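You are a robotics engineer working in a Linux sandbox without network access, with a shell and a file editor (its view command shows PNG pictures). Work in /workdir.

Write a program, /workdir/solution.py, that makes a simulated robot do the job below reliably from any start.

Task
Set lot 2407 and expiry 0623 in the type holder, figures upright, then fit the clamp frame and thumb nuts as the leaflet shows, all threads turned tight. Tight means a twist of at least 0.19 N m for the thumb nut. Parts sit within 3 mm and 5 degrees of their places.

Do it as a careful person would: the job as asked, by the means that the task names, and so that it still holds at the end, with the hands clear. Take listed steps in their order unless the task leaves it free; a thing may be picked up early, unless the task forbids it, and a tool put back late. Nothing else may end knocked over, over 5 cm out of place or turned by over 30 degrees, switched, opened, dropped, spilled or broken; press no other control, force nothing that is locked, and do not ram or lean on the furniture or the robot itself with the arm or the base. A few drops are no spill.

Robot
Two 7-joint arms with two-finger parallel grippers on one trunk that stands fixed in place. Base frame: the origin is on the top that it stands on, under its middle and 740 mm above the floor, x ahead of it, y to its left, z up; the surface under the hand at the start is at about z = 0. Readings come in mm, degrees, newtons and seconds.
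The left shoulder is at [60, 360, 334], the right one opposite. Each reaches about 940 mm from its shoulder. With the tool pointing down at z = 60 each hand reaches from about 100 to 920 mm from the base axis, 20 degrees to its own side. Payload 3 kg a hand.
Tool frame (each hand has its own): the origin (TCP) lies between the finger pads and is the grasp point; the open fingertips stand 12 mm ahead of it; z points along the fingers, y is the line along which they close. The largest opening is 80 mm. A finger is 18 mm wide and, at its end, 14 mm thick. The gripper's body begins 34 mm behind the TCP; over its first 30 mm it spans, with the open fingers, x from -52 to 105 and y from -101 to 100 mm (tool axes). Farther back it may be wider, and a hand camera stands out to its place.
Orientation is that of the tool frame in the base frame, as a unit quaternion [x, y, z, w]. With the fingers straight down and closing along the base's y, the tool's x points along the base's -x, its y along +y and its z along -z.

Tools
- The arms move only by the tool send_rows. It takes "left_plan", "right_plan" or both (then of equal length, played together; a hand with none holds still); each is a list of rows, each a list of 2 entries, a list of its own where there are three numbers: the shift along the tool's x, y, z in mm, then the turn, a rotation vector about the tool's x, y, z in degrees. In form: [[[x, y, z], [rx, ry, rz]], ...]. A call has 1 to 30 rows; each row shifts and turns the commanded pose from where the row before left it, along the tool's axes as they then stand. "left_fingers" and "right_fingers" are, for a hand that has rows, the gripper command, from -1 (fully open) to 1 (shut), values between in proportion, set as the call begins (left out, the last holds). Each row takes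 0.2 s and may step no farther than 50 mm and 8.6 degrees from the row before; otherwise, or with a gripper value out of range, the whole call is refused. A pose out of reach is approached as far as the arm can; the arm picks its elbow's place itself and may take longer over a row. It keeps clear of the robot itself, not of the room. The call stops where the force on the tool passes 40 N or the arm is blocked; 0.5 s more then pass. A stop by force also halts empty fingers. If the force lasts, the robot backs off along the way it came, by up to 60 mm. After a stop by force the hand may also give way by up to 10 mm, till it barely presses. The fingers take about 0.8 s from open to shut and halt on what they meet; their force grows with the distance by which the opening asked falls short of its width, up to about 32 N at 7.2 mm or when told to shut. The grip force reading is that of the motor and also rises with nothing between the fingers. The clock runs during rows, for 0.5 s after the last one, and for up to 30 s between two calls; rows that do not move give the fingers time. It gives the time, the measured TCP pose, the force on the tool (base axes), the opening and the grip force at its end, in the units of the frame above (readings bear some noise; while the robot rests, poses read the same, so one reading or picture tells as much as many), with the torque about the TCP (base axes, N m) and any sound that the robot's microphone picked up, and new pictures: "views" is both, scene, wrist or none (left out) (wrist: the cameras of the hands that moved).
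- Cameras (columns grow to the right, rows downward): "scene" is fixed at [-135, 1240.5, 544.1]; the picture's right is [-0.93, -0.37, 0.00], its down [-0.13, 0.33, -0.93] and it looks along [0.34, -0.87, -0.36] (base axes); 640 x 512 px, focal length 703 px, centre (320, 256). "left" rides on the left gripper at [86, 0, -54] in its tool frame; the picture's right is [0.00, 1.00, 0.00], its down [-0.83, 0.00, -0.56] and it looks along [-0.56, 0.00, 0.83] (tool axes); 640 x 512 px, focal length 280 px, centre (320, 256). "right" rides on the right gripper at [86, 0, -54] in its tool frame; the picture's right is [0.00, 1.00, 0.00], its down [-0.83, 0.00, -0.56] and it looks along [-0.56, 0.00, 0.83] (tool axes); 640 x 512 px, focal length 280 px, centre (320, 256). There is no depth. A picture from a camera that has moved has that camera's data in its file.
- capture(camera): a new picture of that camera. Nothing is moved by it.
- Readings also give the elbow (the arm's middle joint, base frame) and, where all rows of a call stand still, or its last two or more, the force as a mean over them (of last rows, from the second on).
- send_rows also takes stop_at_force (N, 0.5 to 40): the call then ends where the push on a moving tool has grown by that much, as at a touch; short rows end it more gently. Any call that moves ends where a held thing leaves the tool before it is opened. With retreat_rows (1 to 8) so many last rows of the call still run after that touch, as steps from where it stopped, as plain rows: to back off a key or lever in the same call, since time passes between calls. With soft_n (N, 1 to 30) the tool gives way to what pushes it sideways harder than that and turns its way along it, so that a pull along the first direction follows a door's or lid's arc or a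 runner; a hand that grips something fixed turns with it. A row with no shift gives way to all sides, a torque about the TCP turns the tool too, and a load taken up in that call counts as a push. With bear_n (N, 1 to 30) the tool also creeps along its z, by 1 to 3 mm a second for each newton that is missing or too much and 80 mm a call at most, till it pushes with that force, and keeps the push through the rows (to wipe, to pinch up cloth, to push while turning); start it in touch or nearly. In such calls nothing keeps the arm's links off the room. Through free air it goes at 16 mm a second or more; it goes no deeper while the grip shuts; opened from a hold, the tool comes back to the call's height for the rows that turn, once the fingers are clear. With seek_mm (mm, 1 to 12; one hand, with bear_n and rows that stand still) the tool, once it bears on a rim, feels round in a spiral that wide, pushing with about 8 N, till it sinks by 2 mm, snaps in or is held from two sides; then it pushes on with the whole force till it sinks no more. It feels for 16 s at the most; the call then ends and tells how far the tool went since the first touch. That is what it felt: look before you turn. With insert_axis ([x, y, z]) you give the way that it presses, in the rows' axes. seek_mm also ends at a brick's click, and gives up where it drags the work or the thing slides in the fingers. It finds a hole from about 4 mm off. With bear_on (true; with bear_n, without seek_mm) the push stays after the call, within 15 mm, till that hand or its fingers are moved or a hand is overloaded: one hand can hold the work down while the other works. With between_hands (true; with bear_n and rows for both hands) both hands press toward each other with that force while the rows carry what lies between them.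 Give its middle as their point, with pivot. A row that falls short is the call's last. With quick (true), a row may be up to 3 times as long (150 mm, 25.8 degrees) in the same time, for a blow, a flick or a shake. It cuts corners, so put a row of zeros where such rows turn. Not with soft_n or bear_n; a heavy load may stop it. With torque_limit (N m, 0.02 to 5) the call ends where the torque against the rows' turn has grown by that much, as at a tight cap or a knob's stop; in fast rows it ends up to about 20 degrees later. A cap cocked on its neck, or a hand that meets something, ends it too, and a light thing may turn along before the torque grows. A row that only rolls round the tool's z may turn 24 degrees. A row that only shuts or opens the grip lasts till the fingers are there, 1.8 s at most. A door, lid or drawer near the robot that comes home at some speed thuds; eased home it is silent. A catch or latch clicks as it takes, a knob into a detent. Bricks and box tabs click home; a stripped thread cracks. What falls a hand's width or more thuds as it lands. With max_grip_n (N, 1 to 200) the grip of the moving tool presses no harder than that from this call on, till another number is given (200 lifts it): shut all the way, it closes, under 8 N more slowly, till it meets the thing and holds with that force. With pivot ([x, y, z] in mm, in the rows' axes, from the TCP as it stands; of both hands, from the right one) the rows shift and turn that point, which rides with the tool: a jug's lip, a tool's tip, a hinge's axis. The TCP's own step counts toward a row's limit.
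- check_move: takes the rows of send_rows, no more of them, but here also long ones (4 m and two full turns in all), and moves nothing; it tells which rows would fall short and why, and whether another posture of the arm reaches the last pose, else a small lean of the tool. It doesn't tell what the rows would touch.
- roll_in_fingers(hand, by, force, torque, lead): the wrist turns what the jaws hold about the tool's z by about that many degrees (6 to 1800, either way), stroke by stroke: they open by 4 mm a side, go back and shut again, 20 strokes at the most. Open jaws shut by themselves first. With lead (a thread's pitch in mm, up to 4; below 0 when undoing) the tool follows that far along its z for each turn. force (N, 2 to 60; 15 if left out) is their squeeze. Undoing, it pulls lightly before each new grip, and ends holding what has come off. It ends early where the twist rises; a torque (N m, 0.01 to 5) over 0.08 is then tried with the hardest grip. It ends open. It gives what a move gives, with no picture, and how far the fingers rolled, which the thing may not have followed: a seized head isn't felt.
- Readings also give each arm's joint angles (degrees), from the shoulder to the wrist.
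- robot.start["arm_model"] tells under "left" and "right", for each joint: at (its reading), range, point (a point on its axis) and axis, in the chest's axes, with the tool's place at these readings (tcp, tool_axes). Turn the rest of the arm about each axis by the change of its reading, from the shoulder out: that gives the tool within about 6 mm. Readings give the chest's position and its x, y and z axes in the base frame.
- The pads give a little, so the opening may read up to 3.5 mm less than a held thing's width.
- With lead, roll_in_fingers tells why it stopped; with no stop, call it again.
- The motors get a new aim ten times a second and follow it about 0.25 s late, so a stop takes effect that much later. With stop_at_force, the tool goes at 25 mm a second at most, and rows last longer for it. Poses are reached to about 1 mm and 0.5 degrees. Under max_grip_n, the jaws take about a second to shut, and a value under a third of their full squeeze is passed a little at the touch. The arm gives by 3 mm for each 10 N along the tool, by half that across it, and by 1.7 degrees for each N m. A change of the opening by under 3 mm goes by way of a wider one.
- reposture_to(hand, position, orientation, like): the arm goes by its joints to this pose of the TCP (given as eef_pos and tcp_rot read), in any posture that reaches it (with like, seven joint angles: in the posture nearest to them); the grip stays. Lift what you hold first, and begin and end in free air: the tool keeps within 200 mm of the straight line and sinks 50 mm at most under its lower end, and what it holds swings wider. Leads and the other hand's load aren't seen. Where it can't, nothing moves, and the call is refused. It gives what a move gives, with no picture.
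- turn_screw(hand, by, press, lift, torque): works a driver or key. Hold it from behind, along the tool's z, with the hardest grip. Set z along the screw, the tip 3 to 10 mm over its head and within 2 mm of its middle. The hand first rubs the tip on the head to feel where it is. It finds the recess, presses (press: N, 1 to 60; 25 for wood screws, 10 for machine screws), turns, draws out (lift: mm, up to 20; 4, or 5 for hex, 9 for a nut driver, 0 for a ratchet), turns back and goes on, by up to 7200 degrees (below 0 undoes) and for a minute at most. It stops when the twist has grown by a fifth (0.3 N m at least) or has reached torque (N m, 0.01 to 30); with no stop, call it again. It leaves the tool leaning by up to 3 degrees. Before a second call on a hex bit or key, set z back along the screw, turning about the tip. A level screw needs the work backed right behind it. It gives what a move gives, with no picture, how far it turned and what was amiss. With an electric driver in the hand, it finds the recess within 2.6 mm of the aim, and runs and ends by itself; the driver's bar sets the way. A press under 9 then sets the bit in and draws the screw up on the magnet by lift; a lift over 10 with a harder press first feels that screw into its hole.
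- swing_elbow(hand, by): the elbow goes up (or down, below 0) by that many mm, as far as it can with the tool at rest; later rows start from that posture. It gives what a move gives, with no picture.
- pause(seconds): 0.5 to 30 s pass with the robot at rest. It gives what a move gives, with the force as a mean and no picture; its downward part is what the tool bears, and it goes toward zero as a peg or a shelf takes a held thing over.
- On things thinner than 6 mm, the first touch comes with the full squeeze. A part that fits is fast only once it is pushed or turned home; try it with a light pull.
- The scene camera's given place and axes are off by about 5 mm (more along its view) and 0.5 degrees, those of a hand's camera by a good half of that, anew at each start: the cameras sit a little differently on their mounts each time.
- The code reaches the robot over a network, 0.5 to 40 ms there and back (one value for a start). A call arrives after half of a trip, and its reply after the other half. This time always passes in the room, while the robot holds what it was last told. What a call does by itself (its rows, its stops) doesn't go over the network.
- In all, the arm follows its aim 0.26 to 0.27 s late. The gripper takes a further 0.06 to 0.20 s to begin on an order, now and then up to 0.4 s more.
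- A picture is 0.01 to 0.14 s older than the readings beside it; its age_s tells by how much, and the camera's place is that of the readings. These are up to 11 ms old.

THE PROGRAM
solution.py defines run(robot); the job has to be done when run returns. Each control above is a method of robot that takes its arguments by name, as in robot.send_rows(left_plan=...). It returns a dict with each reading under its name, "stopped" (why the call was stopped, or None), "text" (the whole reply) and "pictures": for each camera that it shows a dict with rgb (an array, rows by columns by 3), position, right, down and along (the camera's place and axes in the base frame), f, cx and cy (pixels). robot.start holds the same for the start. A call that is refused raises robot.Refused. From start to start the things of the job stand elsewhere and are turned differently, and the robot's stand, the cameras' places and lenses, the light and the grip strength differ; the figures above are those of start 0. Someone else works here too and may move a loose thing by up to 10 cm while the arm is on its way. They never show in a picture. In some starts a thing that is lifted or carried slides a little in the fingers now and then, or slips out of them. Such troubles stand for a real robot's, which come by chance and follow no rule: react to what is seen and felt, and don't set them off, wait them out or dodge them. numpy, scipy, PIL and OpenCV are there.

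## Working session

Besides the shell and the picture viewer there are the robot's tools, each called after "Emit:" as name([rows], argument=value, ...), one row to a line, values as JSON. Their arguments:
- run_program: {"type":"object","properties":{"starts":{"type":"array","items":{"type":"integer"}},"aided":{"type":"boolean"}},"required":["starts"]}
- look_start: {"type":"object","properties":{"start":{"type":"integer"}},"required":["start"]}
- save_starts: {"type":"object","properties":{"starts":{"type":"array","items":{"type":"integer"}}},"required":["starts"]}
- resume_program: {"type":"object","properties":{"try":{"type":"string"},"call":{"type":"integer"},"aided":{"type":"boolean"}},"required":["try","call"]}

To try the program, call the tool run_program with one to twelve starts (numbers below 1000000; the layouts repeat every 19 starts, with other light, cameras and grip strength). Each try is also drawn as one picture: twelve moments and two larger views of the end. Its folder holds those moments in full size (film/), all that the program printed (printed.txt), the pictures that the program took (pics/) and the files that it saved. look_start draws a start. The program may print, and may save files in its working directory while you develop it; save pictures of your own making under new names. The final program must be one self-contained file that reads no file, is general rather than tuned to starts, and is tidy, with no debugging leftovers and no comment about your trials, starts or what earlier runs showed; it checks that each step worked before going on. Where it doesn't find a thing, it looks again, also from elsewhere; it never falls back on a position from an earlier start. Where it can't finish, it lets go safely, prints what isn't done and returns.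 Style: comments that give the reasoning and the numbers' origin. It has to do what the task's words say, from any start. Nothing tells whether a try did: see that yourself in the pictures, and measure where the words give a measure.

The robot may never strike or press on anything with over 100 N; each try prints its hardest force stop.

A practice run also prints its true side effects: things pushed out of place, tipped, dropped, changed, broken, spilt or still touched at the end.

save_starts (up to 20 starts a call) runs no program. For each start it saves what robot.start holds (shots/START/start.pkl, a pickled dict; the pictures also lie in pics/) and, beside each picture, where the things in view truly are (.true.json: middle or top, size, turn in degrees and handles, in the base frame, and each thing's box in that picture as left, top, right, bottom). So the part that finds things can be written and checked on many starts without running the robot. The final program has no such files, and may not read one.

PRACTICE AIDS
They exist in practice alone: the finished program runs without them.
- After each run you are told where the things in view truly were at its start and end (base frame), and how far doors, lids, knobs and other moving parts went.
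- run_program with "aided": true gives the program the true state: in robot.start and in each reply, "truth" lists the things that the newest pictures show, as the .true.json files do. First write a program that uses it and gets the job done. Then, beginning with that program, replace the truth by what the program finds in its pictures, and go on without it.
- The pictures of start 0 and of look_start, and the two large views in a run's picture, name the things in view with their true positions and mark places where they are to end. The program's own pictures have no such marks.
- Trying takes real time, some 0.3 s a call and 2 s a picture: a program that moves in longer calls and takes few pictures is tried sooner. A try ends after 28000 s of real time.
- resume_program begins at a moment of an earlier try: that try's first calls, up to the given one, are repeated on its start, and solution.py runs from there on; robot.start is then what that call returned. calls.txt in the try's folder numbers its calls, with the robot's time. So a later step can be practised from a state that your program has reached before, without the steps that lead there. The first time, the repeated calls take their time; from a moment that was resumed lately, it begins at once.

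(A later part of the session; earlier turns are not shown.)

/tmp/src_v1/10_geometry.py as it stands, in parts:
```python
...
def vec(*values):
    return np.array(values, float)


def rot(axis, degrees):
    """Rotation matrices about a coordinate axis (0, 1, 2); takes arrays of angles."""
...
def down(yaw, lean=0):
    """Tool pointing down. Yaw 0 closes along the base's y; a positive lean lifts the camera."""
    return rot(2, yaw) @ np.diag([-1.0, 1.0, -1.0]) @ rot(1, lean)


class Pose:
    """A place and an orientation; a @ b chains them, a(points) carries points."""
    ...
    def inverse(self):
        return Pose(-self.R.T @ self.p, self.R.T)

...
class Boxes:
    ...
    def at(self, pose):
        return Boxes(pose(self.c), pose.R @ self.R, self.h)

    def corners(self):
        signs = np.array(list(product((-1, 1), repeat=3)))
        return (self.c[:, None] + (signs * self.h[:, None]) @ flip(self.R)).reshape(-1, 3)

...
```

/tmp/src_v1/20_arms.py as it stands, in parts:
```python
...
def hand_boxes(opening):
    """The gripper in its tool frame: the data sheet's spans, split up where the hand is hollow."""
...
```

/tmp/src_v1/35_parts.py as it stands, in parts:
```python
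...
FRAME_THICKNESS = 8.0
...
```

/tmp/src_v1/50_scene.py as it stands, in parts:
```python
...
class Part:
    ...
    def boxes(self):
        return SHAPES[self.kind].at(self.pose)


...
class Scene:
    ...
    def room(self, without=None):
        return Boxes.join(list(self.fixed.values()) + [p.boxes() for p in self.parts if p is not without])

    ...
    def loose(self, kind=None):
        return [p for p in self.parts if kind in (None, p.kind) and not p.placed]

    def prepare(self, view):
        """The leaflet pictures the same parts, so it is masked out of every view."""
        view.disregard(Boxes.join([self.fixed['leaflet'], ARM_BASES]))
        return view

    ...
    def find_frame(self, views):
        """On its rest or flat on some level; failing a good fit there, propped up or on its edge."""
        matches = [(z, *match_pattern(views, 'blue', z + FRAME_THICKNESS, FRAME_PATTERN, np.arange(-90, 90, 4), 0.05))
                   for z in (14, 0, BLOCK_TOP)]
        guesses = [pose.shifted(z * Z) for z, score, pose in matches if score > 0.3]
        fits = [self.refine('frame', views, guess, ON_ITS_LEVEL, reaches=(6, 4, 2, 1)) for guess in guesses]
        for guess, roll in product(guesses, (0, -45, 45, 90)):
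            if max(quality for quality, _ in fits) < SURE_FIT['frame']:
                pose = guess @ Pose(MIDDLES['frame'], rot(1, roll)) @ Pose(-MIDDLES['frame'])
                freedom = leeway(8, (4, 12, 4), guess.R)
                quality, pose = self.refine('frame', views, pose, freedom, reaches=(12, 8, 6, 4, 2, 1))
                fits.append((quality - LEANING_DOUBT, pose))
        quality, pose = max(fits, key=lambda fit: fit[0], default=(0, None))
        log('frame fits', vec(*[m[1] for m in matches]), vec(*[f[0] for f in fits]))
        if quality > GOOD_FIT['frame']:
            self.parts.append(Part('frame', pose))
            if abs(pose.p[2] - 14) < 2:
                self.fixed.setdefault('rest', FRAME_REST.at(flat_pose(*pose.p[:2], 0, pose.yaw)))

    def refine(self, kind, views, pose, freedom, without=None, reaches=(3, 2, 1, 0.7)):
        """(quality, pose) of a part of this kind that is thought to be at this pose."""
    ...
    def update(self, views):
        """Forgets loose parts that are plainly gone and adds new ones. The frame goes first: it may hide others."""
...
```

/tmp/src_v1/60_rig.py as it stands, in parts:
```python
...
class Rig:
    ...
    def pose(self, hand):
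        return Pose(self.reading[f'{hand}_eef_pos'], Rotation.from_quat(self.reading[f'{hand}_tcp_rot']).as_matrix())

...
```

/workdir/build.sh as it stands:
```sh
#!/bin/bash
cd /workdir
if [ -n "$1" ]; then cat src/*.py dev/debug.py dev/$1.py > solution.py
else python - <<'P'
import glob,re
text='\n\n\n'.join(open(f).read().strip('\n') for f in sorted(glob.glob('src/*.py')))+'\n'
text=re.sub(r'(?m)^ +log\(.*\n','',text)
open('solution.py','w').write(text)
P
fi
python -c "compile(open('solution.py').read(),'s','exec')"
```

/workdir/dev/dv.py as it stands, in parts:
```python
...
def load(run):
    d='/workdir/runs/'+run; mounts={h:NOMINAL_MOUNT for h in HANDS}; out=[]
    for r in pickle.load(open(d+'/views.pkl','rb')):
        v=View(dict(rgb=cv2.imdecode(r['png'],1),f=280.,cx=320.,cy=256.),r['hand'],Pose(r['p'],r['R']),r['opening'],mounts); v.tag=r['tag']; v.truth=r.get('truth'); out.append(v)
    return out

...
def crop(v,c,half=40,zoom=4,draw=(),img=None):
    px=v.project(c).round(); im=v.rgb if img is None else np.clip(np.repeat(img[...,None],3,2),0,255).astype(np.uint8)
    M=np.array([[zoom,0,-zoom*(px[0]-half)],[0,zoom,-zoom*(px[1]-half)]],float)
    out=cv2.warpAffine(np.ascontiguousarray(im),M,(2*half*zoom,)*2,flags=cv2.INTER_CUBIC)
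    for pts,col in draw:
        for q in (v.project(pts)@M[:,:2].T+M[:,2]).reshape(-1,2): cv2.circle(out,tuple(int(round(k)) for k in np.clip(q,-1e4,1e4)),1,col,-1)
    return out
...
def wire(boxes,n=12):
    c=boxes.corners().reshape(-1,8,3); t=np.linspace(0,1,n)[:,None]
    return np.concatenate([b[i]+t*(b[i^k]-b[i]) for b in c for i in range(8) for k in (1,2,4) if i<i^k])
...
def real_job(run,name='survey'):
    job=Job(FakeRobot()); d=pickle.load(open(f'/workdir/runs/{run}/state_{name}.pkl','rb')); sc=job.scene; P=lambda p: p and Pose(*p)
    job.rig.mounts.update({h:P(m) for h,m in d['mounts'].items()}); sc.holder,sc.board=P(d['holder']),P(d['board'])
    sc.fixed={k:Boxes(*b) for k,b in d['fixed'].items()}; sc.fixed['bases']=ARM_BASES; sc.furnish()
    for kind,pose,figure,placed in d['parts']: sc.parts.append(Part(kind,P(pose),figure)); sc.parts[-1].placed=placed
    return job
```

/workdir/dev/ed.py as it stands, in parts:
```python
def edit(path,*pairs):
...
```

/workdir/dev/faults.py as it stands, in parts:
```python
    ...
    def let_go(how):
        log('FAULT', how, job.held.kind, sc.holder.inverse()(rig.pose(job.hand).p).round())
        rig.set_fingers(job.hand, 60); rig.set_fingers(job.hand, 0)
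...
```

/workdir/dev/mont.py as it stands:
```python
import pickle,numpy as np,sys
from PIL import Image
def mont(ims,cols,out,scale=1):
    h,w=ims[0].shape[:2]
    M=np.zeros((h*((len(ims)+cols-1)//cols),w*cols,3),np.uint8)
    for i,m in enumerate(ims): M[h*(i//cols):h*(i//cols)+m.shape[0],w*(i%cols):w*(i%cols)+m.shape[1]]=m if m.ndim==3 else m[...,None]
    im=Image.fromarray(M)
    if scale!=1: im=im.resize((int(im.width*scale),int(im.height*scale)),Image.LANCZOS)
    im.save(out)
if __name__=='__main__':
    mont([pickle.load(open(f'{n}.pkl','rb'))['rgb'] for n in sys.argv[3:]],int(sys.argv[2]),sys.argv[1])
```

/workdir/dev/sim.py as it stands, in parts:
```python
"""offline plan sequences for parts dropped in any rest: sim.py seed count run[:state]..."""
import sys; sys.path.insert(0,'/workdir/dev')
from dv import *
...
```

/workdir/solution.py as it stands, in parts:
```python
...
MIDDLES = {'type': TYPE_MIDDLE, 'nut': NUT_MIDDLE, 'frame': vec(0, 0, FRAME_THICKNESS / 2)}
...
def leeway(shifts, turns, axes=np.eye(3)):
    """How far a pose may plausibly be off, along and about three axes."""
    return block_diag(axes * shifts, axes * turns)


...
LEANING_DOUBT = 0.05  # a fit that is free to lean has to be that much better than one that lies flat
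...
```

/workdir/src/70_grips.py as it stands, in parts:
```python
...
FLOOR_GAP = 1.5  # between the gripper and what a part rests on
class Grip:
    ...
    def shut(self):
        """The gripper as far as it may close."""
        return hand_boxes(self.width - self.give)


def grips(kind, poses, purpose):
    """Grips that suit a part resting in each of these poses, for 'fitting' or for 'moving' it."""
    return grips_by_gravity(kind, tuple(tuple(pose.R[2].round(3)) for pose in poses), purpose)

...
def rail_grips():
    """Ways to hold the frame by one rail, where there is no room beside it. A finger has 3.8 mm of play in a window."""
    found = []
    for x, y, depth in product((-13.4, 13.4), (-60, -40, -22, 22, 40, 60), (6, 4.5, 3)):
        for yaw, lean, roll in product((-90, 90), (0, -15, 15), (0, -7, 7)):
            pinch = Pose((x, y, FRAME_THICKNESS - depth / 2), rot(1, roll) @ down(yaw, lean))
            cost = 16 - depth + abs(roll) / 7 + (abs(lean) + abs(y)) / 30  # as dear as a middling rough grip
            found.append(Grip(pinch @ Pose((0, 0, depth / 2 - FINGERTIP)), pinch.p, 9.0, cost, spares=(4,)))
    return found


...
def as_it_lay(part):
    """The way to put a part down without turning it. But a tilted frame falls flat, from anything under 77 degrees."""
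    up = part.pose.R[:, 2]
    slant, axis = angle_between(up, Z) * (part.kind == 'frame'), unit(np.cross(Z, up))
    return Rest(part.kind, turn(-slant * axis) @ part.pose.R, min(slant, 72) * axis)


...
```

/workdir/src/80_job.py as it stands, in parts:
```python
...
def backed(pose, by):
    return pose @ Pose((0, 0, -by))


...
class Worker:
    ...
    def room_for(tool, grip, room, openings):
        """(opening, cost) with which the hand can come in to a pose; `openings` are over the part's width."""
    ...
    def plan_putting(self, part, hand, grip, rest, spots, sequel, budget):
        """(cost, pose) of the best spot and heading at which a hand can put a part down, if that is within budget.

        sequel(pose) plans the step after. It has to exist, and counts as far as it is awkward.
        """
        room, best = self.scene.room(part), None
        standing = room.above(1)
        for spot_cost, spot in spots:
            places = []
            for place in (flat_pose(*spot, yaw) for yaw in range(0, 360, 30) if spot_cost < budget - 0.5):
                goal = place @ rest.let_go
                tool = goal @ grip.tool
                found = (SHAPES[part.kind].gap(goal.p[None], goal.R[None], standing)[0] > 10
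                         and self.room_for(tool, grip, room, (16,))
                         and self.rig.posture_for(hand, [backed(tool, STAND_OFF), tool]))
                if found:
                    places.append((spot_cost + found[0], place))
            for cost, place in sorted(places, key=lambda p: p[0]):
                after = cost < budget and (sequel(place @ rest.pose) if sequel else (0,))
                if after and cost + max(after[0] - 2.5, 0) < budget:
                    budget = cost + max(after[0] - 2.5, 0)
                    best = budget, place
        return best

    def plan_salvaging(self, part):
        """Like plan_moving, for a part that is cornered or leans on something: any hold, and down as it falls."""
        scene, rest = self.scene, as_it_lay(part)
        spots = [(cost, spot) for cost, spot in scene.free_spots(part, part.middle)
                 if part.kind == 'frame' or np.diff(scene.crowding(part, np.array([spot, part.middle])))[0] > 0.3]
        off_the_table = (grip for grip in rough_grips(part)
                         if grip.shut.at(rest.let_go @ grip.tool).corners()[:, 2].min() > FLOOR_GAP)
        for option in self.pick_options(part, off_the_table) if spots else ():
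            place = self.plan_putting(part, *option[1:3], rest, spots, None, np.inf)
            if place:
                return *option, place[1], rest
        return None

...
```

```bash
cd /workdir; cat > /tmp/e.py <<'P'
import sys; sys.path.insert(0,'/workdir/dev')
from ed import edit
edit('70_grips.py',
("""        for yaw, lean, roll in product((-90, 90), (0, -15, 15), (0, -7, 7)):
            pinch = Pose((x, y, FRAME_THICKNESS - depth / 2), rot(1, roll) @ down(yaw, lean))
""","""        for yaw, lean, roll in product((-90, 90), (0, -15, 15), (0, -7, 7, -14, 14)):
            # On a propped frame the hand may stay nearer to level. 14 degrees cost 1 mm of the play, on one side.
            pinch = Pose((x - roll / 28, y, FRAME_THICKNESS - depth / 2), rot(1, roll) @ down(yaw, lean))
"""),
("""        return hand_boxes(self.width - self.give)
""","""        return hand_boxes(self.width - self.give)

    @property
    def opened(self):
        return hand_boxes(self.width + self.spares[0])
"""))
edit('80_job.py',
("and self.room_for(tool, grip, room, (16,))","and self.room_for(tool, grip, room, grip.spares[:1])"),
("if grip.shut.at(rest.let_go @ grip.tool)","if grip.opened.at(rest.let_go @ grip.tool)"))
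P
python /tmp/e.py
cat > /tmp/t.py <<'P'
import sys,time; sys.path.insert(0,'/workdir/dev')
from dv import *
def propped(edge,s,t):
    # low edge on the table, underside on the plate's edge
    low=edge+s*8/np.tan(np.radians(t)); R=rot(1,s*t); return Pose(vec(low,0,0)-R@vec(s*17.9,0,0),R)
for run,st in (('048_start82','after1'),('043_start90','frame'),('031_start64','frame'),('031_start66','frame'),('031_start73','frame')):
    job=real_job(run,st); sc=job.scene; fr=sc.loose('frame')[0]; print(run,sc.holder.p)
    for edge,s,t in ((31,1,13.5),(31,1,17),(31,1,20),(-46,-1,13.5),(-46,-1,18),(-46,-1,23),(-46,-1,28)):
        fr.pose=sc.holder@propped(edge,s,t); t0=time.time()
        p=job.plan_salvaging(fr)
        print('  ',edge,t,sc.holder.inverse()(fr.middle).round(1), p and (round(p[0],1),p[1],round(p[2].width),p[2].centre,round(np.degrees(np.arcsin(p[2].tool.R[2,1])))), round(time.time()-t0,1))
P
python /tmp/t.py
```

```text
048_start82 [ 210.07 -199.97    0.  ]
   31 13.5 [47.9 -0.   8.1] (np.float64(13.7), 'left', 9, array([13.9, 22. ,  5. ]), 14) 1.0
   31 17 [41.2  0.   9.1] (np.float64(13.7), 'left', 9, array([13.9, 22. ,  5. ]), 14) 0.6
   31 20 [37.5  0.   9.9] None 1.2
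   -46 13.5 [-62.9  -0.    8.1] (np.float64(12.8), 'left', 9, array([13.4, 40. ,  5. ]), 0) 0.4
   -46 18 [-54.8  -0.    9.3] (np.float64(13.0), 'left', 9, array([13.4, 40. ,  5. ]), 0) 0.4
   -46 23 [-49.9   0.   10.7] (np.float64(15.5), 'left', 9, array([13.65, 40.  ,  5.75]), 7) 1.6
   -46 28 [-47.1   0.   11.9] None 2.1
043_start90 [259.93 -50.14   0.  ]
   31 13.5 [47.9  0.   8.1] (np.float64(13.7), 'left', 9, array([ 13.9, -22. ,   5. ]), 14) 0.9
   31 17 [41.2  0.   9.1] (np.float64(13.7), 'left', 9, array([ 13.9, -22. ,   5. ]), 14) 0.6
   31 20 [37.5  0.   9.9] None 1.5
   -46 13.5 [-62.9   0.    8.1] (np.float64(12.0), 'left', 9, array([ 13.4, -22. ,   5. ]), 0) 0.3
   -46 18 [-54.8   0.    9.3] (np.float64(12.1), 'left', 9, array([ 13.4, -22. ,   5. ]), 0) 0.2
   -46 23 [-49.9   0.   10.7] (np.float64(14.7), 'left', 9, array([ 13.65, -22.  ,   5.75]), 7) 1.4
   -46 28 [-47.1   0.   11.9] None 3.5
031_start64 [259.97  50.06   0.  ]
   31 13.5 [47.9  0.   8.1] (np.float64(13.7), 'right', 9, array([13.9, 22. ,  5. ]), -14) 0.9
   31 17 [41.2  0.   9.1] (np.float64(13.7), 'right', 9, array([ 13.9, -22. ,   5. ]), -14) 0.6
   31 20 [37.5  0.   9.9] None 1.3
   -46 13.5 [-62.9   0.    8.1] (np.float64(12.0), 'right', 9, array([13.4, 22. ,  5. ]), 0) 0.3
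   -46 18 [-54.8   0.    9.3] (np.float64(12.1), 'right', 9, array([13.4, 22. ,  5. ]), 0) 0.3
   -46 23 [-49.9   0.   10.7] (np.float64(14.7), 'right', 9, array([13.65, 22.  ,  5.75]), -7) 1.5
   -46 28 [-47.1   0.   11.9] None 3.5
031_start66 [259.95 -49.95   0.  ]
   31 13.5 [47.9  0.   8.1] (np.float64(13.7), 'left', 9, array([ 13.9, -22. ,   5. ]), 14) 1.3
   31 17 [41.2  0.   9.1] (np.float64(13.7), 'left', 9, array([ 13.9, -22. ,   5. ]), 14) 0.6
   31 20 [37.5  0.   9.9] None 1.5
   -46 13.5 [-62.9   0.    8.1] (np.float64(12.0), 'left', 9, array([ 13.4, -22. ,   5. ]), 0) 0.3
   -46 18 [-54.8   0.    9.3] (np.float64(12.1), 'left', 9, array([ 13.4, -22. ,   5. ]), 0) 0.3
   -46 23 [-49.9   0.   10.7] (np.float64(14.7), 'left', 9, array([ 13.65, -22.  ,   5.75]), 7) 1.5
   -46 28 [-47.1   0.   11.9] None 3.8
031_start73 [259.96 -50.04   0.  ]
   31 13.5 [47.9  0.   8.1] (np.float64(13.7), 'left', 9, array([ 13.9, -22. ,   5. ]), 14) 0.9
   31 17 [41.2  0.   9.1] (np.float64(13.7), 'left', 9, array([ 13.9, -22. ,   5. ]), 14) 0.5
   31 20 [37.5  0.   9.9] None 1.3
   -46 13.5 [-62.9   0.    8.1] (np.float64(12.0), 'left', 9, array([ 13.4, -22. ,   5. ]), 0) 0.3
   -46 18 [-54.8   0.    9.3] (np.float64(12.1), 'left', 9, array([ 13.4, -22. ,   5. ]), 0) 0.2
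   -46 23 [-49.9   0.   10.7] None 1.6
   -46 28 [-47.1   0.   11.9] None 3.5
```

```bash
cd /workdir; cat > /tmp/t2.py <<'P'
import sys,time; sys.path.insert(0,'/workdir/dev')
from dv import *
def propped(edge,s,t):
    low=edge+s*8/np.tan(np.radians(t)); R=rot(1,s*t); return Pose(vec(low,0,0)-R@vec(s*17.9,0,0),R)
job=real_job('043_start90','frame'); sc=job.scene; fr=sc.loose('frame')[0]
for edge,s,t in ((31,1,20),(-46,-1,28)):
    fr.pose=sc.holder@propped(edge,s,t); rest=as_it_lay(fr); others=sc.room(fr); best={}
    for g in rail_grips():
        tool=fr.pose@g.tool
        if g.centre[0]*s<0: continue
        off=g.opened.at(rest.let_go@g.tool).corners()[:,2].min()
        way=[backed(tool,d) for d in (0,10,25,40,55)]
        gap=hand_boxes(13).gap(np.array([w.p for w in way]),np.array([w.R for w in way]),others).min()
        key=(float(round(2*(8-g.centre[2]),1)),round(np.degrees(np.arcsin(abs(tool.R[2,1])))))
        if key not in best or gap>best[key][0]: best[key]=(float(round(gap,1)),float(round(off,1)))
    print(edge,t); print({k:best[k] for k in sorted(best) if k[1]<t+1})
P
python /tmp/t2.py
```

```text
31 20
{(3.0, 6): (0.1, 3.8), (3.0, 13): (1.5, 1.5), (3.0, 20): (-0.8, -0.8), (4.5, 6): (-0.4, 2.4), (4.5, 13): (0.1, 0.1), (4.5, 20): (-2.2, -2.2), (6.0, 6): (-0.8, 0.9), (6.0, 13): (-1.4, -1.4), (6.0, 20): (-3.6, -3.6)}
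-46 28
{(3.0, 14): (1.2, 1.2), (3.0, 21): (-1.0, -1.0), (3.0, 28): (-3.1, -3.1), (4.5, 14): (-0.2, -0.2), (4.5, 21): (-2.4, -2.4), (4.5, 28): (-4.4, -4.4), (6.0, 14): (-1.6, -1.6), (6.0, 21): (-3.7, -3.7), (6.0, 28): (-5.7, -5.7)}
```

```bash
cd /workdir; cat > /tmp/e.py <<'P'
import sys; sys.path.insert(0,'/workdir/dev')
from ed import edit
edit('70_grips.py',
("""
    @property
    def opened(self):
        return hand_boxes(self.width + self.spares[0])
""",""),
("abs(roll) / 7","abs(roll) / 4"))
edit('80_job.py',
("if grip.opened.at(rest.let_go @ grip.tool).corners()[:, 2].min() > FLOOR_GAP)","if self.room_for(rest.let_go @ grip.tool, grip, scene.fixed['table'], grip.spares[:1]))"))
P
python /tmp/e.py; python /tmp/t.py | head -16
./build.sh frames; cat >> solution.py <<'P'
DROPS=[(40,0,54,0),(36,0,54,0),(-36,0,54,0),(33,0,54,0),(-30,0,54,0),(43,0,54,0),(-52,0,54,0),(27,0,54,0),(25,30,60,12),(0,0,72,30),(-20,-40,72,-15),(45,20,60,-8)]
STATE='/workdir/runs/043_start82/state_frame.pkl'
P
```

```text
048_start82 [ 210.07 -199.97    0.  ]
   31 13.5 [47.9 -0.   8.1] (np.float64(14.7), 'left', 9, array([13.4, 22. ,  6.5]), 0) 1.7
   31 17 [41.2  0.   9.1] (np.float64(14.9), 'left', 9, array([13.65, 22.  ,  5.75]), 7) 1.4
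   31 20 [37.5  0.   9.9] (np.float64(16.4), 'left', 9, array([13.65, 22.  ,  6.5 ]), 7) 1.7
   -46 13.5 [-62.9  -0.    8.1] (np.float64(12.8), 'left', 9, array([13.4, 40. ,  5. ]), 0) 0.4
   -46 18 [-54.8  -0.    9.3] (np.float64(13.0), 'left', 9, array([13.4, 40. ,  5. ]), 0) 0.4
   -46 23 [-49.9   0.   10.7] (np.float64(16.2), 'left', 9, array([13.4, 40. ,  6.5]), 0) 2.5
   -46 28 [-47.1   0.   11.9] (np.float64(19.5), 'left', 9, array([-13.9,  40. ,   6.5]), -14) 5.0
043_start90 [259.93 -50.14   0.  ]
   31 13.5 [47.9  0.   8.1] (np.float64(14.6), 'left', 9, array([ 13.4, -22. ,   6.5]), 0) 1.9
   31 17 [41.2  0.   9.1] (np.float64(14.9), 'left', 9, array([ 13.65, -22.  ,   5.75]), 7) 1.7
   31 20 [37.5  0.   9.9] (np.float64(16.4), 'left', 9, array([ 13.65, -22.  ,   6.5 ]), 7) 1.8
   -46 13.5 [-62.9   0.    8.1] (np.float64(12.0), 'left', 9, array([ 13.4, -22. ,   5. ]), 0) 0.3
   -46 18 [-54.8   0.    9.3] (np.float64(12.1), 'left', 9, array([ 13.4, -22. ,   5. ]), 0) 0.3
   -46 23 [-49.9   0.   10.7] (np.float64(15.2), 'left', 9, array([ 13.4, -22. ,   6.5]), 0) 2.2
   -46 28 [-47.1   0.   11.9] (np.float64(18.6), 'left', 9, array([-13.9, -22. ,   6.5]), -14) 4.3
```

Emit:
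resume_program(try="043_start82", call=317, aided=true)

```text
start 82: the program ran to its end; ended at 858 s after 89 calls; force stops 0; side effects: none; picture: runs/049_start82/film.png
truly, at the start (base frame, mm): figure four type middle [329.0, 176.0, 14.0], turned -134.0 degrees; figure zero type middle [394.0, -270.0, 14.0], turned -35.0 degrees; figure seven type middle [329.0, -325.0, 14.0], turned 113.0 degrees; figure zero type middle [305.0, -189.0, 14.0], turned 8.0 degrees; figure six type middle [267.0, -60.0, 7.0], turned -33.0 degrees; figure three type middle [263.0, -157.0, 14.0], turned -39.0 degrees; blue clamp frame middle [283.0, -498.0, 18.0], turned -71.0 degrees; thumb nut middle [128.0, -258.0, 9.0], turned -4.0 degrees; thumb nut middle [284.0, -250.0, 9.0], turned -102.0 degrees; code leaflet middle [545.0, -175.0, 133.0], turned -91.0 degrees; figure one type middle [364.0, -5.0, 22.0], turned -85.0 degrees; figure eight type middle [322.0, -105.0, 22.0], turned -85.0 degrees; type board middle [340.0, -23.0, 7.0], turned -85.0 degrees; frame rest middle [283.0, -498.0, 7.0], turned -71.0 degrees; figure five type middle [314.0, -9.0, 22.0], turned -85.0 degrees; magnifying glass middle [585.0, -700.0, 9.0], turned -70.0 degrees
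truly, at the end (base frame, mm): figure two type middle [210.0, -127.0, 34.0], turned -90.0 degrees; figure four type middle [210.0, -146.0, 34.0], turned -90.0 degrees; figure zero type middle [210.0, -216.0, 34.0], turned -90.0 degrees; figure seven type middle [210.0, -184.0, 34.0], turned -90.0 degrees; figure zero type middle [210.0, -166.0, 34.0], turned -90.0 degrees; figure six type middle [210.0, -235.0, 34.0], turned -90.0 degrees; figure two type middle [210.0, -254.0, 34.0], turned -90.0 degrees; figure three type middle [210.0, -273.0, 34.0], turned -90.0 degrees; blue clamp frame middle [290.0, -198.0, 14.0], turned -81.0 degrees; thumb nut middle [220.0, 15.0, 9.0], turned -60.0 degrees; thumb nut middle [299.0, -249.0, 11.0], turned -95.0 degrees
the clamp frame: there is no way to take hold of the frame
the clamp frame: there is no way to take hold of the frame
the clamp frame: there is no way to take hold of the frame
the clamp frame: there is no way to take hold of the frame
the clamp frame: there is no way to take hold of the frame
the clamp frame: there is no way to take hold of the frame
the clamp frame: there is no way to take hold of the frame
the clamp frame: there is no way to take hold of the frame
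the clamp frame: there is no way to take hold of the frame
undone ['the clamp frame']
```

```bash
cd /workdir; grep -v "photo\|confirm\|offset\|STATE\|^==\|^fit plans$\|None$\|slipped\|stop_at_force': 3\|REFUSED" $(ls -d runs/0* | tail -1)/log.txt | cut -c1-200
```

```text
fit plans 5.7 right [ 283. -499.   18.] lean 0
gripped 35.6 21.1 [-0.1  0.2 -0.1]
DROP (40, 0, 54, 0)
SHUN right [ 307.98 -508.24  161.82] -45 [-0.34 -0.45 -0.82] [  14.   17.  -57.  153. -140.  -23.   -8.] 40
    Trouble('the right arm does not get there')
in hand frame 0.69 0.69 2 [ 0.25 -0.05 -0.03] [ 0.   -0.02 -0.08] 35.6
LOOSE [ 144.6 -219.2    4. ] 20 [0. 0. 1.]; TRUE (array([ 144.9, -219.1,    4. ]), -70.0, 0)
fit plans 3.9 left [ 355. -419.    4.] lean 15
gripped 35.7 21.1 [ 0.17 -0.13  0.37]
DROP (36, 0, 54, 0)
frame fits [0.85 0.79 0.44] [0.41 0.31 0.08 0.42 0.43 0.43 0.44 0.42 0.43 0.43 0.42 0.42 0.27 0.15 0.27]
LOOSE [79.7  1.7 14. ] -170 [ 0.2  -0.02 -0.98]; TRUE (array([79.9,  1.9, 14. ]), -81.0, 169)
TROUBLE there is no way to take hold of the frame 
LOOSE [80.1  1.6 14. ] -170 [ 0.2  -0.02 -0.98]; TRUE (array([79.9,  1.9, 14. ]), -81.0, 169)
TROUBLE there is no way to take hold of the frame 
LOOSE [80.4  1.5 14. ] -170 [ 0.2  -0.02 -0.98]; TRUE (array([79.9,  1.9, 14. ]), -81.0, 169)
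TROUBLE there is no way to take hold of the frame 
LOOSE [80.1  1.6 14. ] -170 [ 0.2  -0.02 -0.98]; TRUE (array([79.9,  1.9, 14. ]), -81.0, 169)
TROUBLE there is no way to take hold of the frame 
LOOSE [80.3  1.6 14. ] -170 [ 0.2  -0.02 -0.98]; TRUE (array([79.9,  1.9, 14. ]), -81.0, 169)
TROUBLE there is no way to take hold of the frame 
LOOSE [80.3  1.6 14. ] -170 [ 0.2  -0.02 -0.98]; TRUE (array([79.9,  1.9, 14. ]), -81.0, 169)
TROUBLE there is no way to take hold of the frame 
LOOSE [80.1  1.3 14. ] -170 [ 0.2  -0.02 -0.98]; TRUE (array([79.9,  1.9, 14. ]), -81.0, 169)
TROUBLE there is no way to take hold of the frame 
LOOSE [80.3  1.5 14. ] -170 [ 0.2  -0.02 -0.98]; TRUE (array([79.9,  1.9, 14. ]), -81.0, 169)
TROUBLE there is no way to take hold of the frame 
LOOSE [80.5  1.8 14. ] -170 [ 0.2  -0.02 -0.98]; TRUE (array([79.9,  1.9, 14. ]), -81.0, 169)
TROUBLE there is no way to take hold of the frame 
LOOSE [80.2  2.  14. ] -170 [ 0.2  -0.02 -0.98]; TRUE (array([79.9,  1.9, 14. ]), -81.0, 169)
ENDED ['the clamp frame']
UNDONE ['the clamp frame']
cpu 92.280449767
```

```bash
cd /workdir; cat > /tmp/t.py <<'P'
import sys,time; sys.path.insert(0,'/workdir/dev')
from dv import *
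V=load('049_start82'); job=real_job('049_start82','after2'); sc=job.scene; fr=sc.loose('frame')[0]
for p in sc.loose(): print(p.kind,p.middle,p.pose.R[:,2])
V[0].mounts.update(job.rig.mounts)
im=np.hstack([crop(v,fr.middle,190,2,[(wire(fr.boxes(),30),(255,0,0))]) for v in V[-2:]])
cv2.imwrite('/tmp/a.png',im[...,::-1])
P
python /tmp/t.py
```

```text
nut [ 284.18 -250.22   12.  ] [0. 0. 1.]
nut [220.37  14.96  12.  ] [0. 0. 1.]
frame [ 289.82 -198.27   13.97] [ 0.2  -0.02 -0.98]
```

View /tmp/a.png

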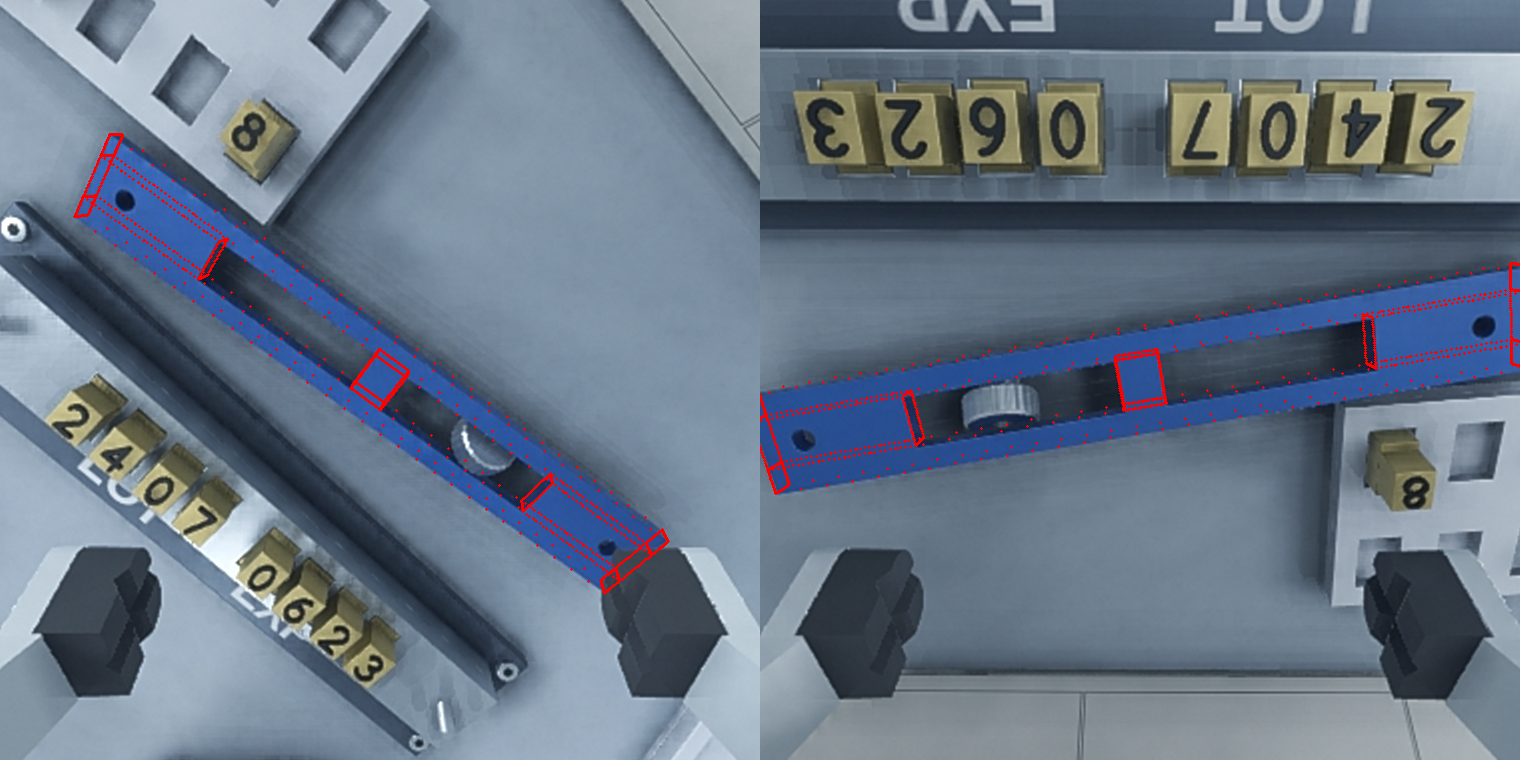

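```bash
cd /workdir; cat > /tmp/e.py <<'P'
import sys; sys.path.insert(0,'/workdir/dev')
from ed import edit
edit('50_scene.py',
('''propped up or on its edge."""
        matches =''','''propped up or on its edge."""
        def tipped(pose, roll):
            return pose @ Pose(MIDDLES['frame'], rot(1, roll)) @ Pose(-MIDDLES['frame'])

        matches ='''),
("""                pose = guess @ Pose(MIDDLES['frame'], rot(1, roll)) @ Pose(-MIDDLES['frame'])
                freedom = leeway(8, (4, 12, 4), guess.R)
                quality, pose = self.refine('frame', views, pose, freedom, reaches=(12, 8, 6, 4, 2, 1))
                fits.append((quality - LEANING_DOUBT, pose))
""","""                freedom = leeway(8, (4, 12, 4), guess.R)
                quality, pose = self.refine('frame', views, tipped(guess, roll), freedom, reaches=(12, 8, 6, 4, 2, 1))
                fits.append((quality - LEANING_DOUBT, tipped(pose, 180 * (pose.R[2, 2] < 0))))  # its sides are alike
"""))
P
python /tmp/e.py
cat > /tmp/t.py <<'P'
import sys,time; sys.path.insert(0,'/workdir/dev')
from dv import *
V=load('049_start82'); job=real_job('049_start82','after2'); sc=job.scene; sc.parts.remove(sc.loose('frame')[0])
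V[0].mounts.update(job.rig.mounts)
sc.find_frame([sc.prepare(v) for v in V[-2:]]); fr=sc.loose('frame')[0]; print(fr.middle,fr.pose.R[:,2])
p=job.plan_salvaging(fr); print(p and (round(p[0],1),p[1],round(p[2].width),p[2].centre,p[5].p))
P
python /tmp/t.py; awk 'length>120' src/*.py | grep -v "log(" 
./build.sh frames; cat >> solution.py <<'P'
DROPS=[(41,0,52,0),(36,0,52,0),(-36,0,54,0),(33,0,54,0),(-30,0,54,0),(43,0,54,0),(-52,0,54,0),(27,0,54,0),(25,30,60,12),(0,0,72,30),(-20,-40,72,-15),(45,20,60,-8)]
STATE='/workdir/runs/043_start82/state_frame.pkl'
P
```

```text
[ 290.2  -198.19   14.37] [-0.19  0.02  0.98]
(np.float64(10.2), 'left', 39, array([0., 0., 4.]), array([ 310., -330.,    0.]))
```

Emit:
resume_program(try="043_start82", call=317, aided=true)

```text
start 82: the program ran to its end; ended at 2018 s after 664 calls; force stops 1, the hardest at 40 N; side effects: none; picture: runs/050_start82/film.png
truly, at the start (base frame, mm): figure four type middle [329.0, 176.0, 14.0], turned -134.0 degrees; figure zero type middle [394.0, -270.0, 14.0], turned -35.0 degrees; figure seven type middle [329.0, -325.0, 14.0], turned 113.0 degrees; figure zero type middle [305.0, -189.0, 14.0], turned 8.0 degrees; figure six type middle [267.0, -60.0, 7.0], turned -33.0 degrees; figure three type middle [263.0, -157.0, 14.0], turned -39.0 degrees; blue clamp frame middle [283.0, -498.0, 18.0], turned -71.0 degrees; thumb nut middle [128.0, -258.0, 9.0], turned -4.0 degrees; thumb nut middle [284.0, -250.0, 9.0], turned -102.0 degrees; code leaflet middle [545.0, -175.0, 133.0], turned -91.0 degrees; figure one type middle [364.0, -5.0, 22.0], turned -85.0 degrees; figure eight type middle [322.0, -105.0, 22.0], turned -85.0 degrees; type board middle [340.0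, -23.0, 7.0], turned -85.0 degrees; frame rest middle [283.0, -498.0, 7.0], turned -71.0 degrees; figure five type middle [314.0, -9.0, 22.0], turned -85.0 degrees; magnifying glass middle [585.0, -700.0, 9.0], turned -70.0 degrees
truly, at the end (base frame, mm): figure two type middle [210.0, -128.0, 34.0], turned -90.0 degrees; figure four type middle [210.0, -146.0, 34.0], turned -90.0 degrees; figure zero type middle [210.0, -216.0, 34.0], turned -90.0 degrees; figure seven type middle [210.0, -184.0, 34.0], turned -90.0 degrees; figure zero type middle [210.0, -166.0, 34.0], turned -90.0 degrees; figure six type middle [210.0, -235.0, 34.0], turned -90.0 degrees; figure two type middle [210.0, -254.0, 34.0], turned -90.0 degrees; figure three type middle [210.0, -272.0, 34.0], turned -90.0 degrees; blue clamp frame middle [211.0, -200.0, 36.0], turned 90.0 degrees; thumb nut middle [220.0, 15.0, 9.0], turned -60.0 degrees; thumb nut middle [350.0, -233.0, 9.0], turned -52.0 degrees
the clamp frame: the frame is not as it was put down
the clamp frame: the frame is not as it was put down
the clamp frame: the frame is not as it was put down
the clamp frame: stopped in row 3 (left hand): the held thing left the tool; the commanded pose is now the measured one
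the clamp frame: the frame is not where it was
the clamp frame: the frame has slipped
getting clear: the frame is not as it was put down
the clamp frame: stopped in row 1 (left hand): the arm was blocked (arm near the robot's body); the commanded pose is now the measured one
the clamp frame: stopped in row 1 (left hand): the arm was blocked (arm near the robot's body); the commanded pose is now the measured one
the clamp frame: stopped in row 1 (left hand): the arm was blocked (arm near the robot's body); the commanded pose is now the measured one
the clamp frame: the frame is not where it was
the clamp frame: the frame is not as it was put down
undone []
```

```bash
cd /workdir; grep -v "photo\|confirm\|offset\|STATE\|^==\|^fit plans$\|None$\|slipped\|stop_at_force': 3\|REFUSED" $(ls -d runs/0* | tail -1)/log.txt | cut -c1-200
```

```text
fit plans 5.7 right [ 283. -499.   18.] lean 0
gripped 35.7 20.4 [ 0.37 -0.02 -0.4 ]
DROP (41, 0, 52, 0)
SHUN right [ 308.14 -508.22  161.82] -45 [-0.34 -0.45 -0.82] [  15.   17.  -57.  153. -141.  -23.   -8.] 40
    Trouble('the right arm does not get there')
in hand frame 0.55 0.58 152 [ 0.69 -0.07 -0.02] [-0.   -0.07 -0.03] 35.7
LOOSE [ 144.9 -219.6    4. ] 19 [0. 0. 1.]; TRUE (array([ 144.9, -220.1,    4. ]), -71.0, 0)
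fit plans 3.9 left [ 355. -420.    4.] lean 15
gripped 36.1 20.9 [-0.02  0.02  0.11]
DROP (36, 0, 52, 0)
frame fits [0.71 0.71 0.42] [0.22 0.15 0.06 0.53 0.53 0.53 0.53 0.54 0.53 0.54 0.37 0.53 0.13 0.19 0.35]
LOOSE [58.6 -1.4 14.7] 0 [-0.67 -0.01  0.75]; TRUE (array([58.9, -1.1, 15. ]), -89.0, 138)
move plan frame None [ 268.65 -201.31   14.72] [-0.67 -0.01  0.75] (np.float64(13.5), 'left', 34, 'ROUGH', array([ 310., -330.,    0.]), [0, 0], 42)
gripped 7.9 21.3 [-0.51  0.06 -1.18]
in hand frame 0.0 0.0 152 [-0.   -0.03 -0.62] [ 0. -0.  0.] 7.9
TROUBLE the frame is not as it was put down 
frame fits [0.31 0.43 0.33] [0.05 0.07 0.12 0.27 0.58 0.13 0.58 0.23 0.58 0.37 0.76]
LOOSE [ 102.7 -134.7   17.9] -58 [-0.51  0.86  0.09]; TRUE (array([ 103.9, -136.1,   18. ]), 30.0, 90)
move plan frame None [ 312.83 -334.63   17.89] [-0.51  0.86  0.09] (np.float64(3.2), 'left', 13, 'ROUGH', array([ 310., -330.,    0.]), [0, 13], 72)
gripped 7.8 21.6 [ 0.21 -0.32  0.59]
in hand frame 0.4 0.7 27 [-6.46 -0.83 -4.96] [ 0.01  0.01 -0.13] 7.8
fit plans 0.4 left [ 308. -332.    4.] lean 0
gripped 35.7 21.2 [ 0.03 -0.11  0.2 ]
DROP (-36, 0, 54, 0)
frame fits [0.68 0.78 0.34] [0.33 0.49 0.1  0.68]
LOOSE [-62.8   2.6   7.7] -0 [-0.23 -0.    0.97]; TRUE (array([-63.1,   3. ,   8. ]), 90.0, 13)
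move plan frame None [ 147.29 -197.42    7.72] [-0.23 -0.    0.97] (np.float64(12.0), 'left', 9, '', array([265., 135.,   0.]), [13, 13], 13)
gripped 9.0 21.7 [-0.    0.32  0.36]
in hand frame 0.35 0.82 2 [ 0.5  -0.11  2.51] [-0.    8.21  0.01] 8.6
TROUBLE the frame is not as it was put down 
LOOSE [ 57.8 331.4   4. ] 121 [ 0. -0.  1.]; TRUE (array([ 58.1, 331.9,   4. ]), -149.0, 0)
fit plans 2.1 left [268. 131.   4.] lean 0
gripped 35.9 21.3 [ 0.52  0.33 -0.1 ]
DROP (33, 0, 54, 0)
frame fits [0.73 0.7  0.41] [0.32 0.2  0.1  0.6  0.59 0.2  0.59 0.6  0.6  0.44 0.28 0.59 0.16 0.01 0.31]
   suspect 0.36 [ 293. -426.   13.] 50
   suspect 0.35 [363. -27.  21.] 90
   suspect 0.33 [ 203. -310.   46.] 180
   suspect 0.31 [ 236. -335.   21.] 50
   close look 0.16 (array([ 282., -428.,   21.]), 90)
   close look 0.19 (array([369., -30.,  21.]), 90)
   close look 0.19 (array([ 214., -322.,   45.]), 50)
LOOSE [72.2 -2.2 14.5] -3 [-0.66  0.04  0.75]; TRUE (array([72.9, -2.1, 15. ]), 87.0, 138)
move plan frame None [ 282.25 -202.12   14.55] [-0.66  0.04  0.75] (np.float64(8.4), 'left', 34, 'ROUGH', array([ 310., -255.,    0.]), [0, 0], 42)
gripped 7.9 21.2 [-0.01 -0.47 -0.05]
in hand frame 0.0 0.0 152 [ 0. -0. -0.] [0. 0. 0.] 7.9
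TROUBLE the frame is not as it was put down 
frame fits [0.37 0.32 0.39] [0.1  0.1  0.12 0.25 0.8 ]
   suspect 0.54 [ 295. -241.   13.] 50
   suspect 0.36 [324. -43.  26.] 90
   suspect 0.34 [239. -74.  26.] 50
   suspect 0.34 [367. -46.  22.] 135
   close look 0.5 (array([ 295., -241.,   13.]), 50)
LOOSE [110.6 -50.4  17.4] 27 [-0.89 -0.43  0.17]; TRUE (array([112.9, -49.1,  18. ]), -64.0, 90)
move plan frame None [ 320.66 -250.32   17.44] [-0.89 -0.43  0.17] (np.float64(4.4), 'left', 16, 'ROUGH', array([ 310., -330.,    0.]), [0, 8], 72)
gripped 7.7 21.2 [ 0.48 -0.46  0.3 ]
#466 t1100.7 send_rows {} p [ 330.  -268.7   33. ] F [ 0.8 -0.6 -0.2] T [ 0.03 -0.02  0.  ] gap 0.0 | stopped in row 3 (left hand): the held thing left the tool; C=M
TROUBLE stopped in row 3 (left hand): the held thing left the tool; the commanded pose is now the measured one 
frame fits [0.39 0.38 0.39] [0.06 0.09 0.05 0.1  0.06 0.05 0.23 0.03 0.19 0.06 0.41 0.15 0.06 0.08 0.62]
LOOSE [198.2  24.4  30.6] 15 [-0.72  0.69  0.07]; TRUE (array([ 92.9, -68.1, 114. ]), 0.0, 85)
move plan frame None [ 408.23 -175.48   30.58] [-0.72  0.69  0.07] (np.float64(4.0), 'left', 12, 'ROUGH', array([ 310., -330.,    0.]), [10, 17], 72)
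TROUBLE the frame is not where it was 
frame fits [0.64 0.59 0.66] [0.43 0.31 0.27 0.79]
LOOSE [  96.  -109.3   27.6] -88 [0.18 0.03 0.98]; TRUE (array([  96.9, -106.1,   31. ]), 1.0, 12)
fit plans 1.2 left [ 306. -309.   28.] lean 0
gripped 35.6 21.3 [ 0.25 -0.66 -0.12]
DROP (-30, 0, 54, 0)
frame fits [0.69 0.8  0.34] [0.31 0.47 0.1  0.6  0.6  0.6  0.26 0.6  0.6  0.6  0.22 0.44 0.11 0.44 0.41]
LOOSE [-61.5   2.    8.6] 0 [-0.22 -0.    0.97]; TRUE (array([-62.1,   2. ,   8. ]), -90.0, 166)
move plan frame None [ 148.59 -198.      8.64] [-0.22 -0.    0.97] (np.float64(12.1), 'left', 9, '', array([325., 150.,   0.]), [20, 20], 13)
gripped 8.5 21.0 [-0.53 -0.4   0.13]
in hand frame 0.43 0.64 152 [ 1.58 -0.22  6.23] [-0.04  1.97 -0.1 ] 8.5
TROUBLE in recovery: the frame is not as it was put down 
LOOSE [117.5 354.4   4. ] -121 [0. 0. 1.]; TRUE (array([118.1, 354.9,   4. ]), 149.0, 180)
fit plans 0.5 left [327. 154.   4.] lean 0
gripped 35.9 21.1 [ 0.48 -0.07  0.1 ]
DROP (43, 0, 54, 0)
frame fits [0.59 0.85 0.41] [0.15 0.56 0.08 0.5  0.5  0.49 0.47 0.5  0.51 0.49 0.35 0.14 0.15 0.18 0.46]
LOOSE [49.6  0.7  4. ] -0 [0. 0. 1.]; TRUE (array([49.9,  1. ,  4. ]), 89.0, 180)
move plan frame None [ 259.71 -199.28    4.  ] [0. 0. 1.] (np.float64(11.0), 'left', 9, '', array([ 340., -285.,    0.]), [0, 0], 0)
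gripped 8.8 20.9 [-0.43  0.06 -0.1 ]
in hand frame 0.71 0.71 2 [ 0.21 -0.08  0.81] [ 0.   -0.01  0.04] 8.8
fit plans 0.2 left [ 337. -285.    4.] lean 0
gripped 35.8 21.0 [0.54 0.3  0.1 ]
DROP (-52, 0, 54, 0)
frame fits [0.68 0.82 0.49] [0.26 0.26 0.11 0.75]
LOOSE [-64.1  -6.3   8.9] 5 [-0.17 -0.    0.98]; TRUE (array([-64.1,  -6. ,   9. ]), 95.0, 170)
move plan frame None [ 145.93 -206.3     8.89] [-0.17 -0.    0.98] (np.float64(12.8), 'left', 9, '', array([265., 135.,   0.]), [10, 10], 10)
gripped 8.6 20.9 [ 0.02 -0.18  0.07]
in hand frame 0.43 0.77 2 [ 1.08 -0.09  2.12] [-0.    4.13  0.02] 8.3
fit plans 1.4 left [265. 137.   4.] lean 0
#607 t1450.3 send_rows {} p [265.1 137.7  67.9] F [-0.1 -0.5 -1. ] T [-0.02 -0.01  0.  ] gap 51.5 | stops so far: 1 stopped in row 1 (left hand): the arm was blocked (arm near the robot's body); C=M
TROUBLE stopped in row 1 (left hand): the arm was blocked (arm near the robot's body); the commanded pose is now the measured one 
LOOSE [ 55.6 338.1   4. ] -85 [-0.  0.  1.]; TRUE (array([ 55.1, 338. ,   4. ]), 5.0, 180)
fit plans 2.4 left [266. 138.   4.] lean 0
#622 t1481.4 send_rows {} p [264.8 138.   68.3] F [ 0.3 -0.1  0. ] T [-0.02  0.02 -0.01] gap 51.5 | stops so far: 2 stopped in row 1 (left hand): the arm was blocked (arm near the robot's body); C=M
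TROUBLE stopped in row 1 (left hand): the arm was blocked (arm near the robot's body); the commanded pose is now the measured one 
LOOSE [ 55.5 338.1   4. ] -85 [-0.  0.  1.]; TRUE (array([ 55.1, 338. ,   4. ]), 5.0, 180)
fit plans 2.4 left [265. 138.   4.] lean 0
gripped 36.0 21.3 [ 0.17 -0.01 -0.2 ]
DROP (27, 0, 54, 0)
frame fits [0.58 0.9  0.42] [0.23 0.78 0.1 ]
   suspect 0.6 [ 349. -233.    6.] 180
   suspect 0.35 [ 235. -336.   21.] 50
   suspect 0.34 [363. -28.  21.] 90
   suspect 0.33 [ 286. -431.   13.] 90
   suspect 0.32 [ 207. -313.   53.] 50
   suspect 0.31 [ 178. -235.   13.] 90
   close look 0.52 (array([ 350., -233.,    6.]), 180)
LOOSE [68.1  0.   4. ] 3 [0. 0. 1.]; TRUE (array([67.9, -0.1,  4. ]), 93.0, 0)
fit plans 1.8 left [ 278. -200.    4.] lean 0
gripped 36.0 21.4 [-0.24 -0.31  0.4 ]
DROP (25, 30, 60, 12)
frame fits [0.67 0.74 0.43] [0.25 0.38 0.09 0.69]
LOOSE [39.8 31.5  9. ] -0 [0.27 0.   0.96]; TRUE (array([39.9, 31. ,  9. ]), 90.0, 17)
move plan frame None [ 249.81 -168.43    8.96] [0.27 0.   0.96] (np.float64(14.2), 'left', 9, '', array([265., 135.,   0.]), [9, 9], 16)
gripped 9.0 21.4 [-0.43  0.21 -0.64]
in hand frame 0.74 0.74 2 [-0.56  0.04  2.34] [-0.01  0.01 -0.02] 8.3
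fit plans 1.6 left [264. 136.   4.] lean 0
#693 t1664.0 send_rows {} p [264.5 136.8  68.7] F [0.2 0.9 0.1] T [-0.01  0.01 -0.01] gap 51.4 | stops so far: 3 stopped in row 1 (left hand): the arm was blocked (arm near the robot's body); C=M
TROUBLE stopped in row 1 (left hand): the arm was blocked (arm near the robot's body); the commanded pose is now the measured one 
LOOSE [ 54.2 336.1   4. ] -59 [-0.  0.  1.]; TRUE (array([ 54.1, 336. ,   4. ]), 31.0, 0)
fit plans 2.4 left [264. 136.   4.] lean 0
gripped 35.5 20.7 [ 0.09  0.24 -0.4 ]
DROP (0, 0, 72, 30)
frame fits [0.52 0.34 0.56] [0.13 0.11 0.15 0.17 0.11 0.16 0.52 0.14 0.21 0.2  0.58 0.5  0.49 0.5  0.3 ]
LOOSE [ 6.3 -3.8 12.2] 28 [0.78 0.45 0.43]; TRUE (array([-0.1, -0. , 52. ]), 120.0, 0)
move plan frame None [ 216.37 -203.76   12.19] [0.78 0.45 0.43] (np.float64(11.1), 'left', 25, 'ROUGH', array([265., 135.,   0.]), [0, 0], 65)
TROUBLE the frame is not where it was 
frame fits [0.5  0.35 0.55] [0.13 0.1  0.07 0.14 0.12 0.19 0.18 0.14 0.28 0.12 0.21 0.65 0.34 0.65 0.31]
LOOSE [ 0.3 -0.2 51.1] 30 [-0. -0.  1.]; TRUE (array([-0.1, -0. , 52. ]), 120.0, 0)
fit plans 0.8 left [ 210. -200.   51.] lean 0
gripped 35.8 20.4 [-0.29  0.63  0.3 ]
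   drawn None [ 0.89  0.77 19.4 ]
DROP (-20, -40, 72, -15)
line missed [-3.11  0.04  0.5 ]  [-82.9, -408.7, 622.6] left joints allow a turn about the tool's z of: [70.0, -10.0] chest position: [0.0, -0.2, 333.9] chest axes: [[1.0, 0.0, 0.0], [0.0, 1.0, 0.0], 
frame fits [0.68 0.76 0.45] [0.28 0.56 0.16 0.7 ]
LOOSE [-53.2 -33.3   9.4] -0 [-0.33 -0.    0.94]; TRUE (array([-53.1, -33. ,  10. ]), 90.0, 19)
move plan frame None [ 156.93 -233.28    9.41] [-0.33 -0.    0.94] (np.float64(14.3), 'left', 9, '', array([ 355., -420.,    0.]), [24, 24], 20)
gripped 8.5 20.8 [0.07 0.12 0.53]
in hand frame 0.02 0.62 152 [ 1.48 -0.03  2.67] [ 0.   17.91  0.02] 8.6
TROUBLE the frame is not as it was put down 
LOOSE [ 143.  -222.3    4. ] 30 [-0. -0.  1.]; TRUE (array([ 141.8, -223.1,    4. ]), 120.0, 0)
fit plans 4.1 left [ 353. -422.    4.] lean 15
gripped 35.9 20.7 [0.09 0.49 0.28]
DROP (45, 20, 60, -8)
frame fits [0.59 0.8  0.41] [0.11 0.64 0.18 0.58 0.55 0.63 0.54 0.58 0.55 0.62 0.41 0.08 0.16 0.11 0.26]
LOOSE [49.5 15.7  4. ] 0 [0. 0. 1.]; TRUE (array([49.9, 16. ,  4. ]), 90.0, 0)
move plan frame None [ 259.59 -184.27    4.  ] [0. 0. 1.] (np.float64(11.1), 'left', 9, '', array([265., 135.,   0.]), [0, 0], 0)
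gripped 8.8 20.7 [-0.31  0.19 -0.4 ]
in hand frame 0.68 0.75 2 [ 0.25 -0.12  0.3 ] [ 0.   -0.41 -0.01] 8.7
fit plans 1.8 left [266. 138.   4.] lean 0
gripped 35.8 21.2 [-0.14  0.07 -0.4 ]
in hand frame 0.55 0.59 152 [-0.37 -0.14  0.24] [ 0.   -0.35 -0.03] 35.8
sits frame None 0.88 [ 0.27 -0.54  0.06] [-0.25  0.26 -0.03] 0.7
ENDED []
UNDONE []
cpu 403.471599943
```

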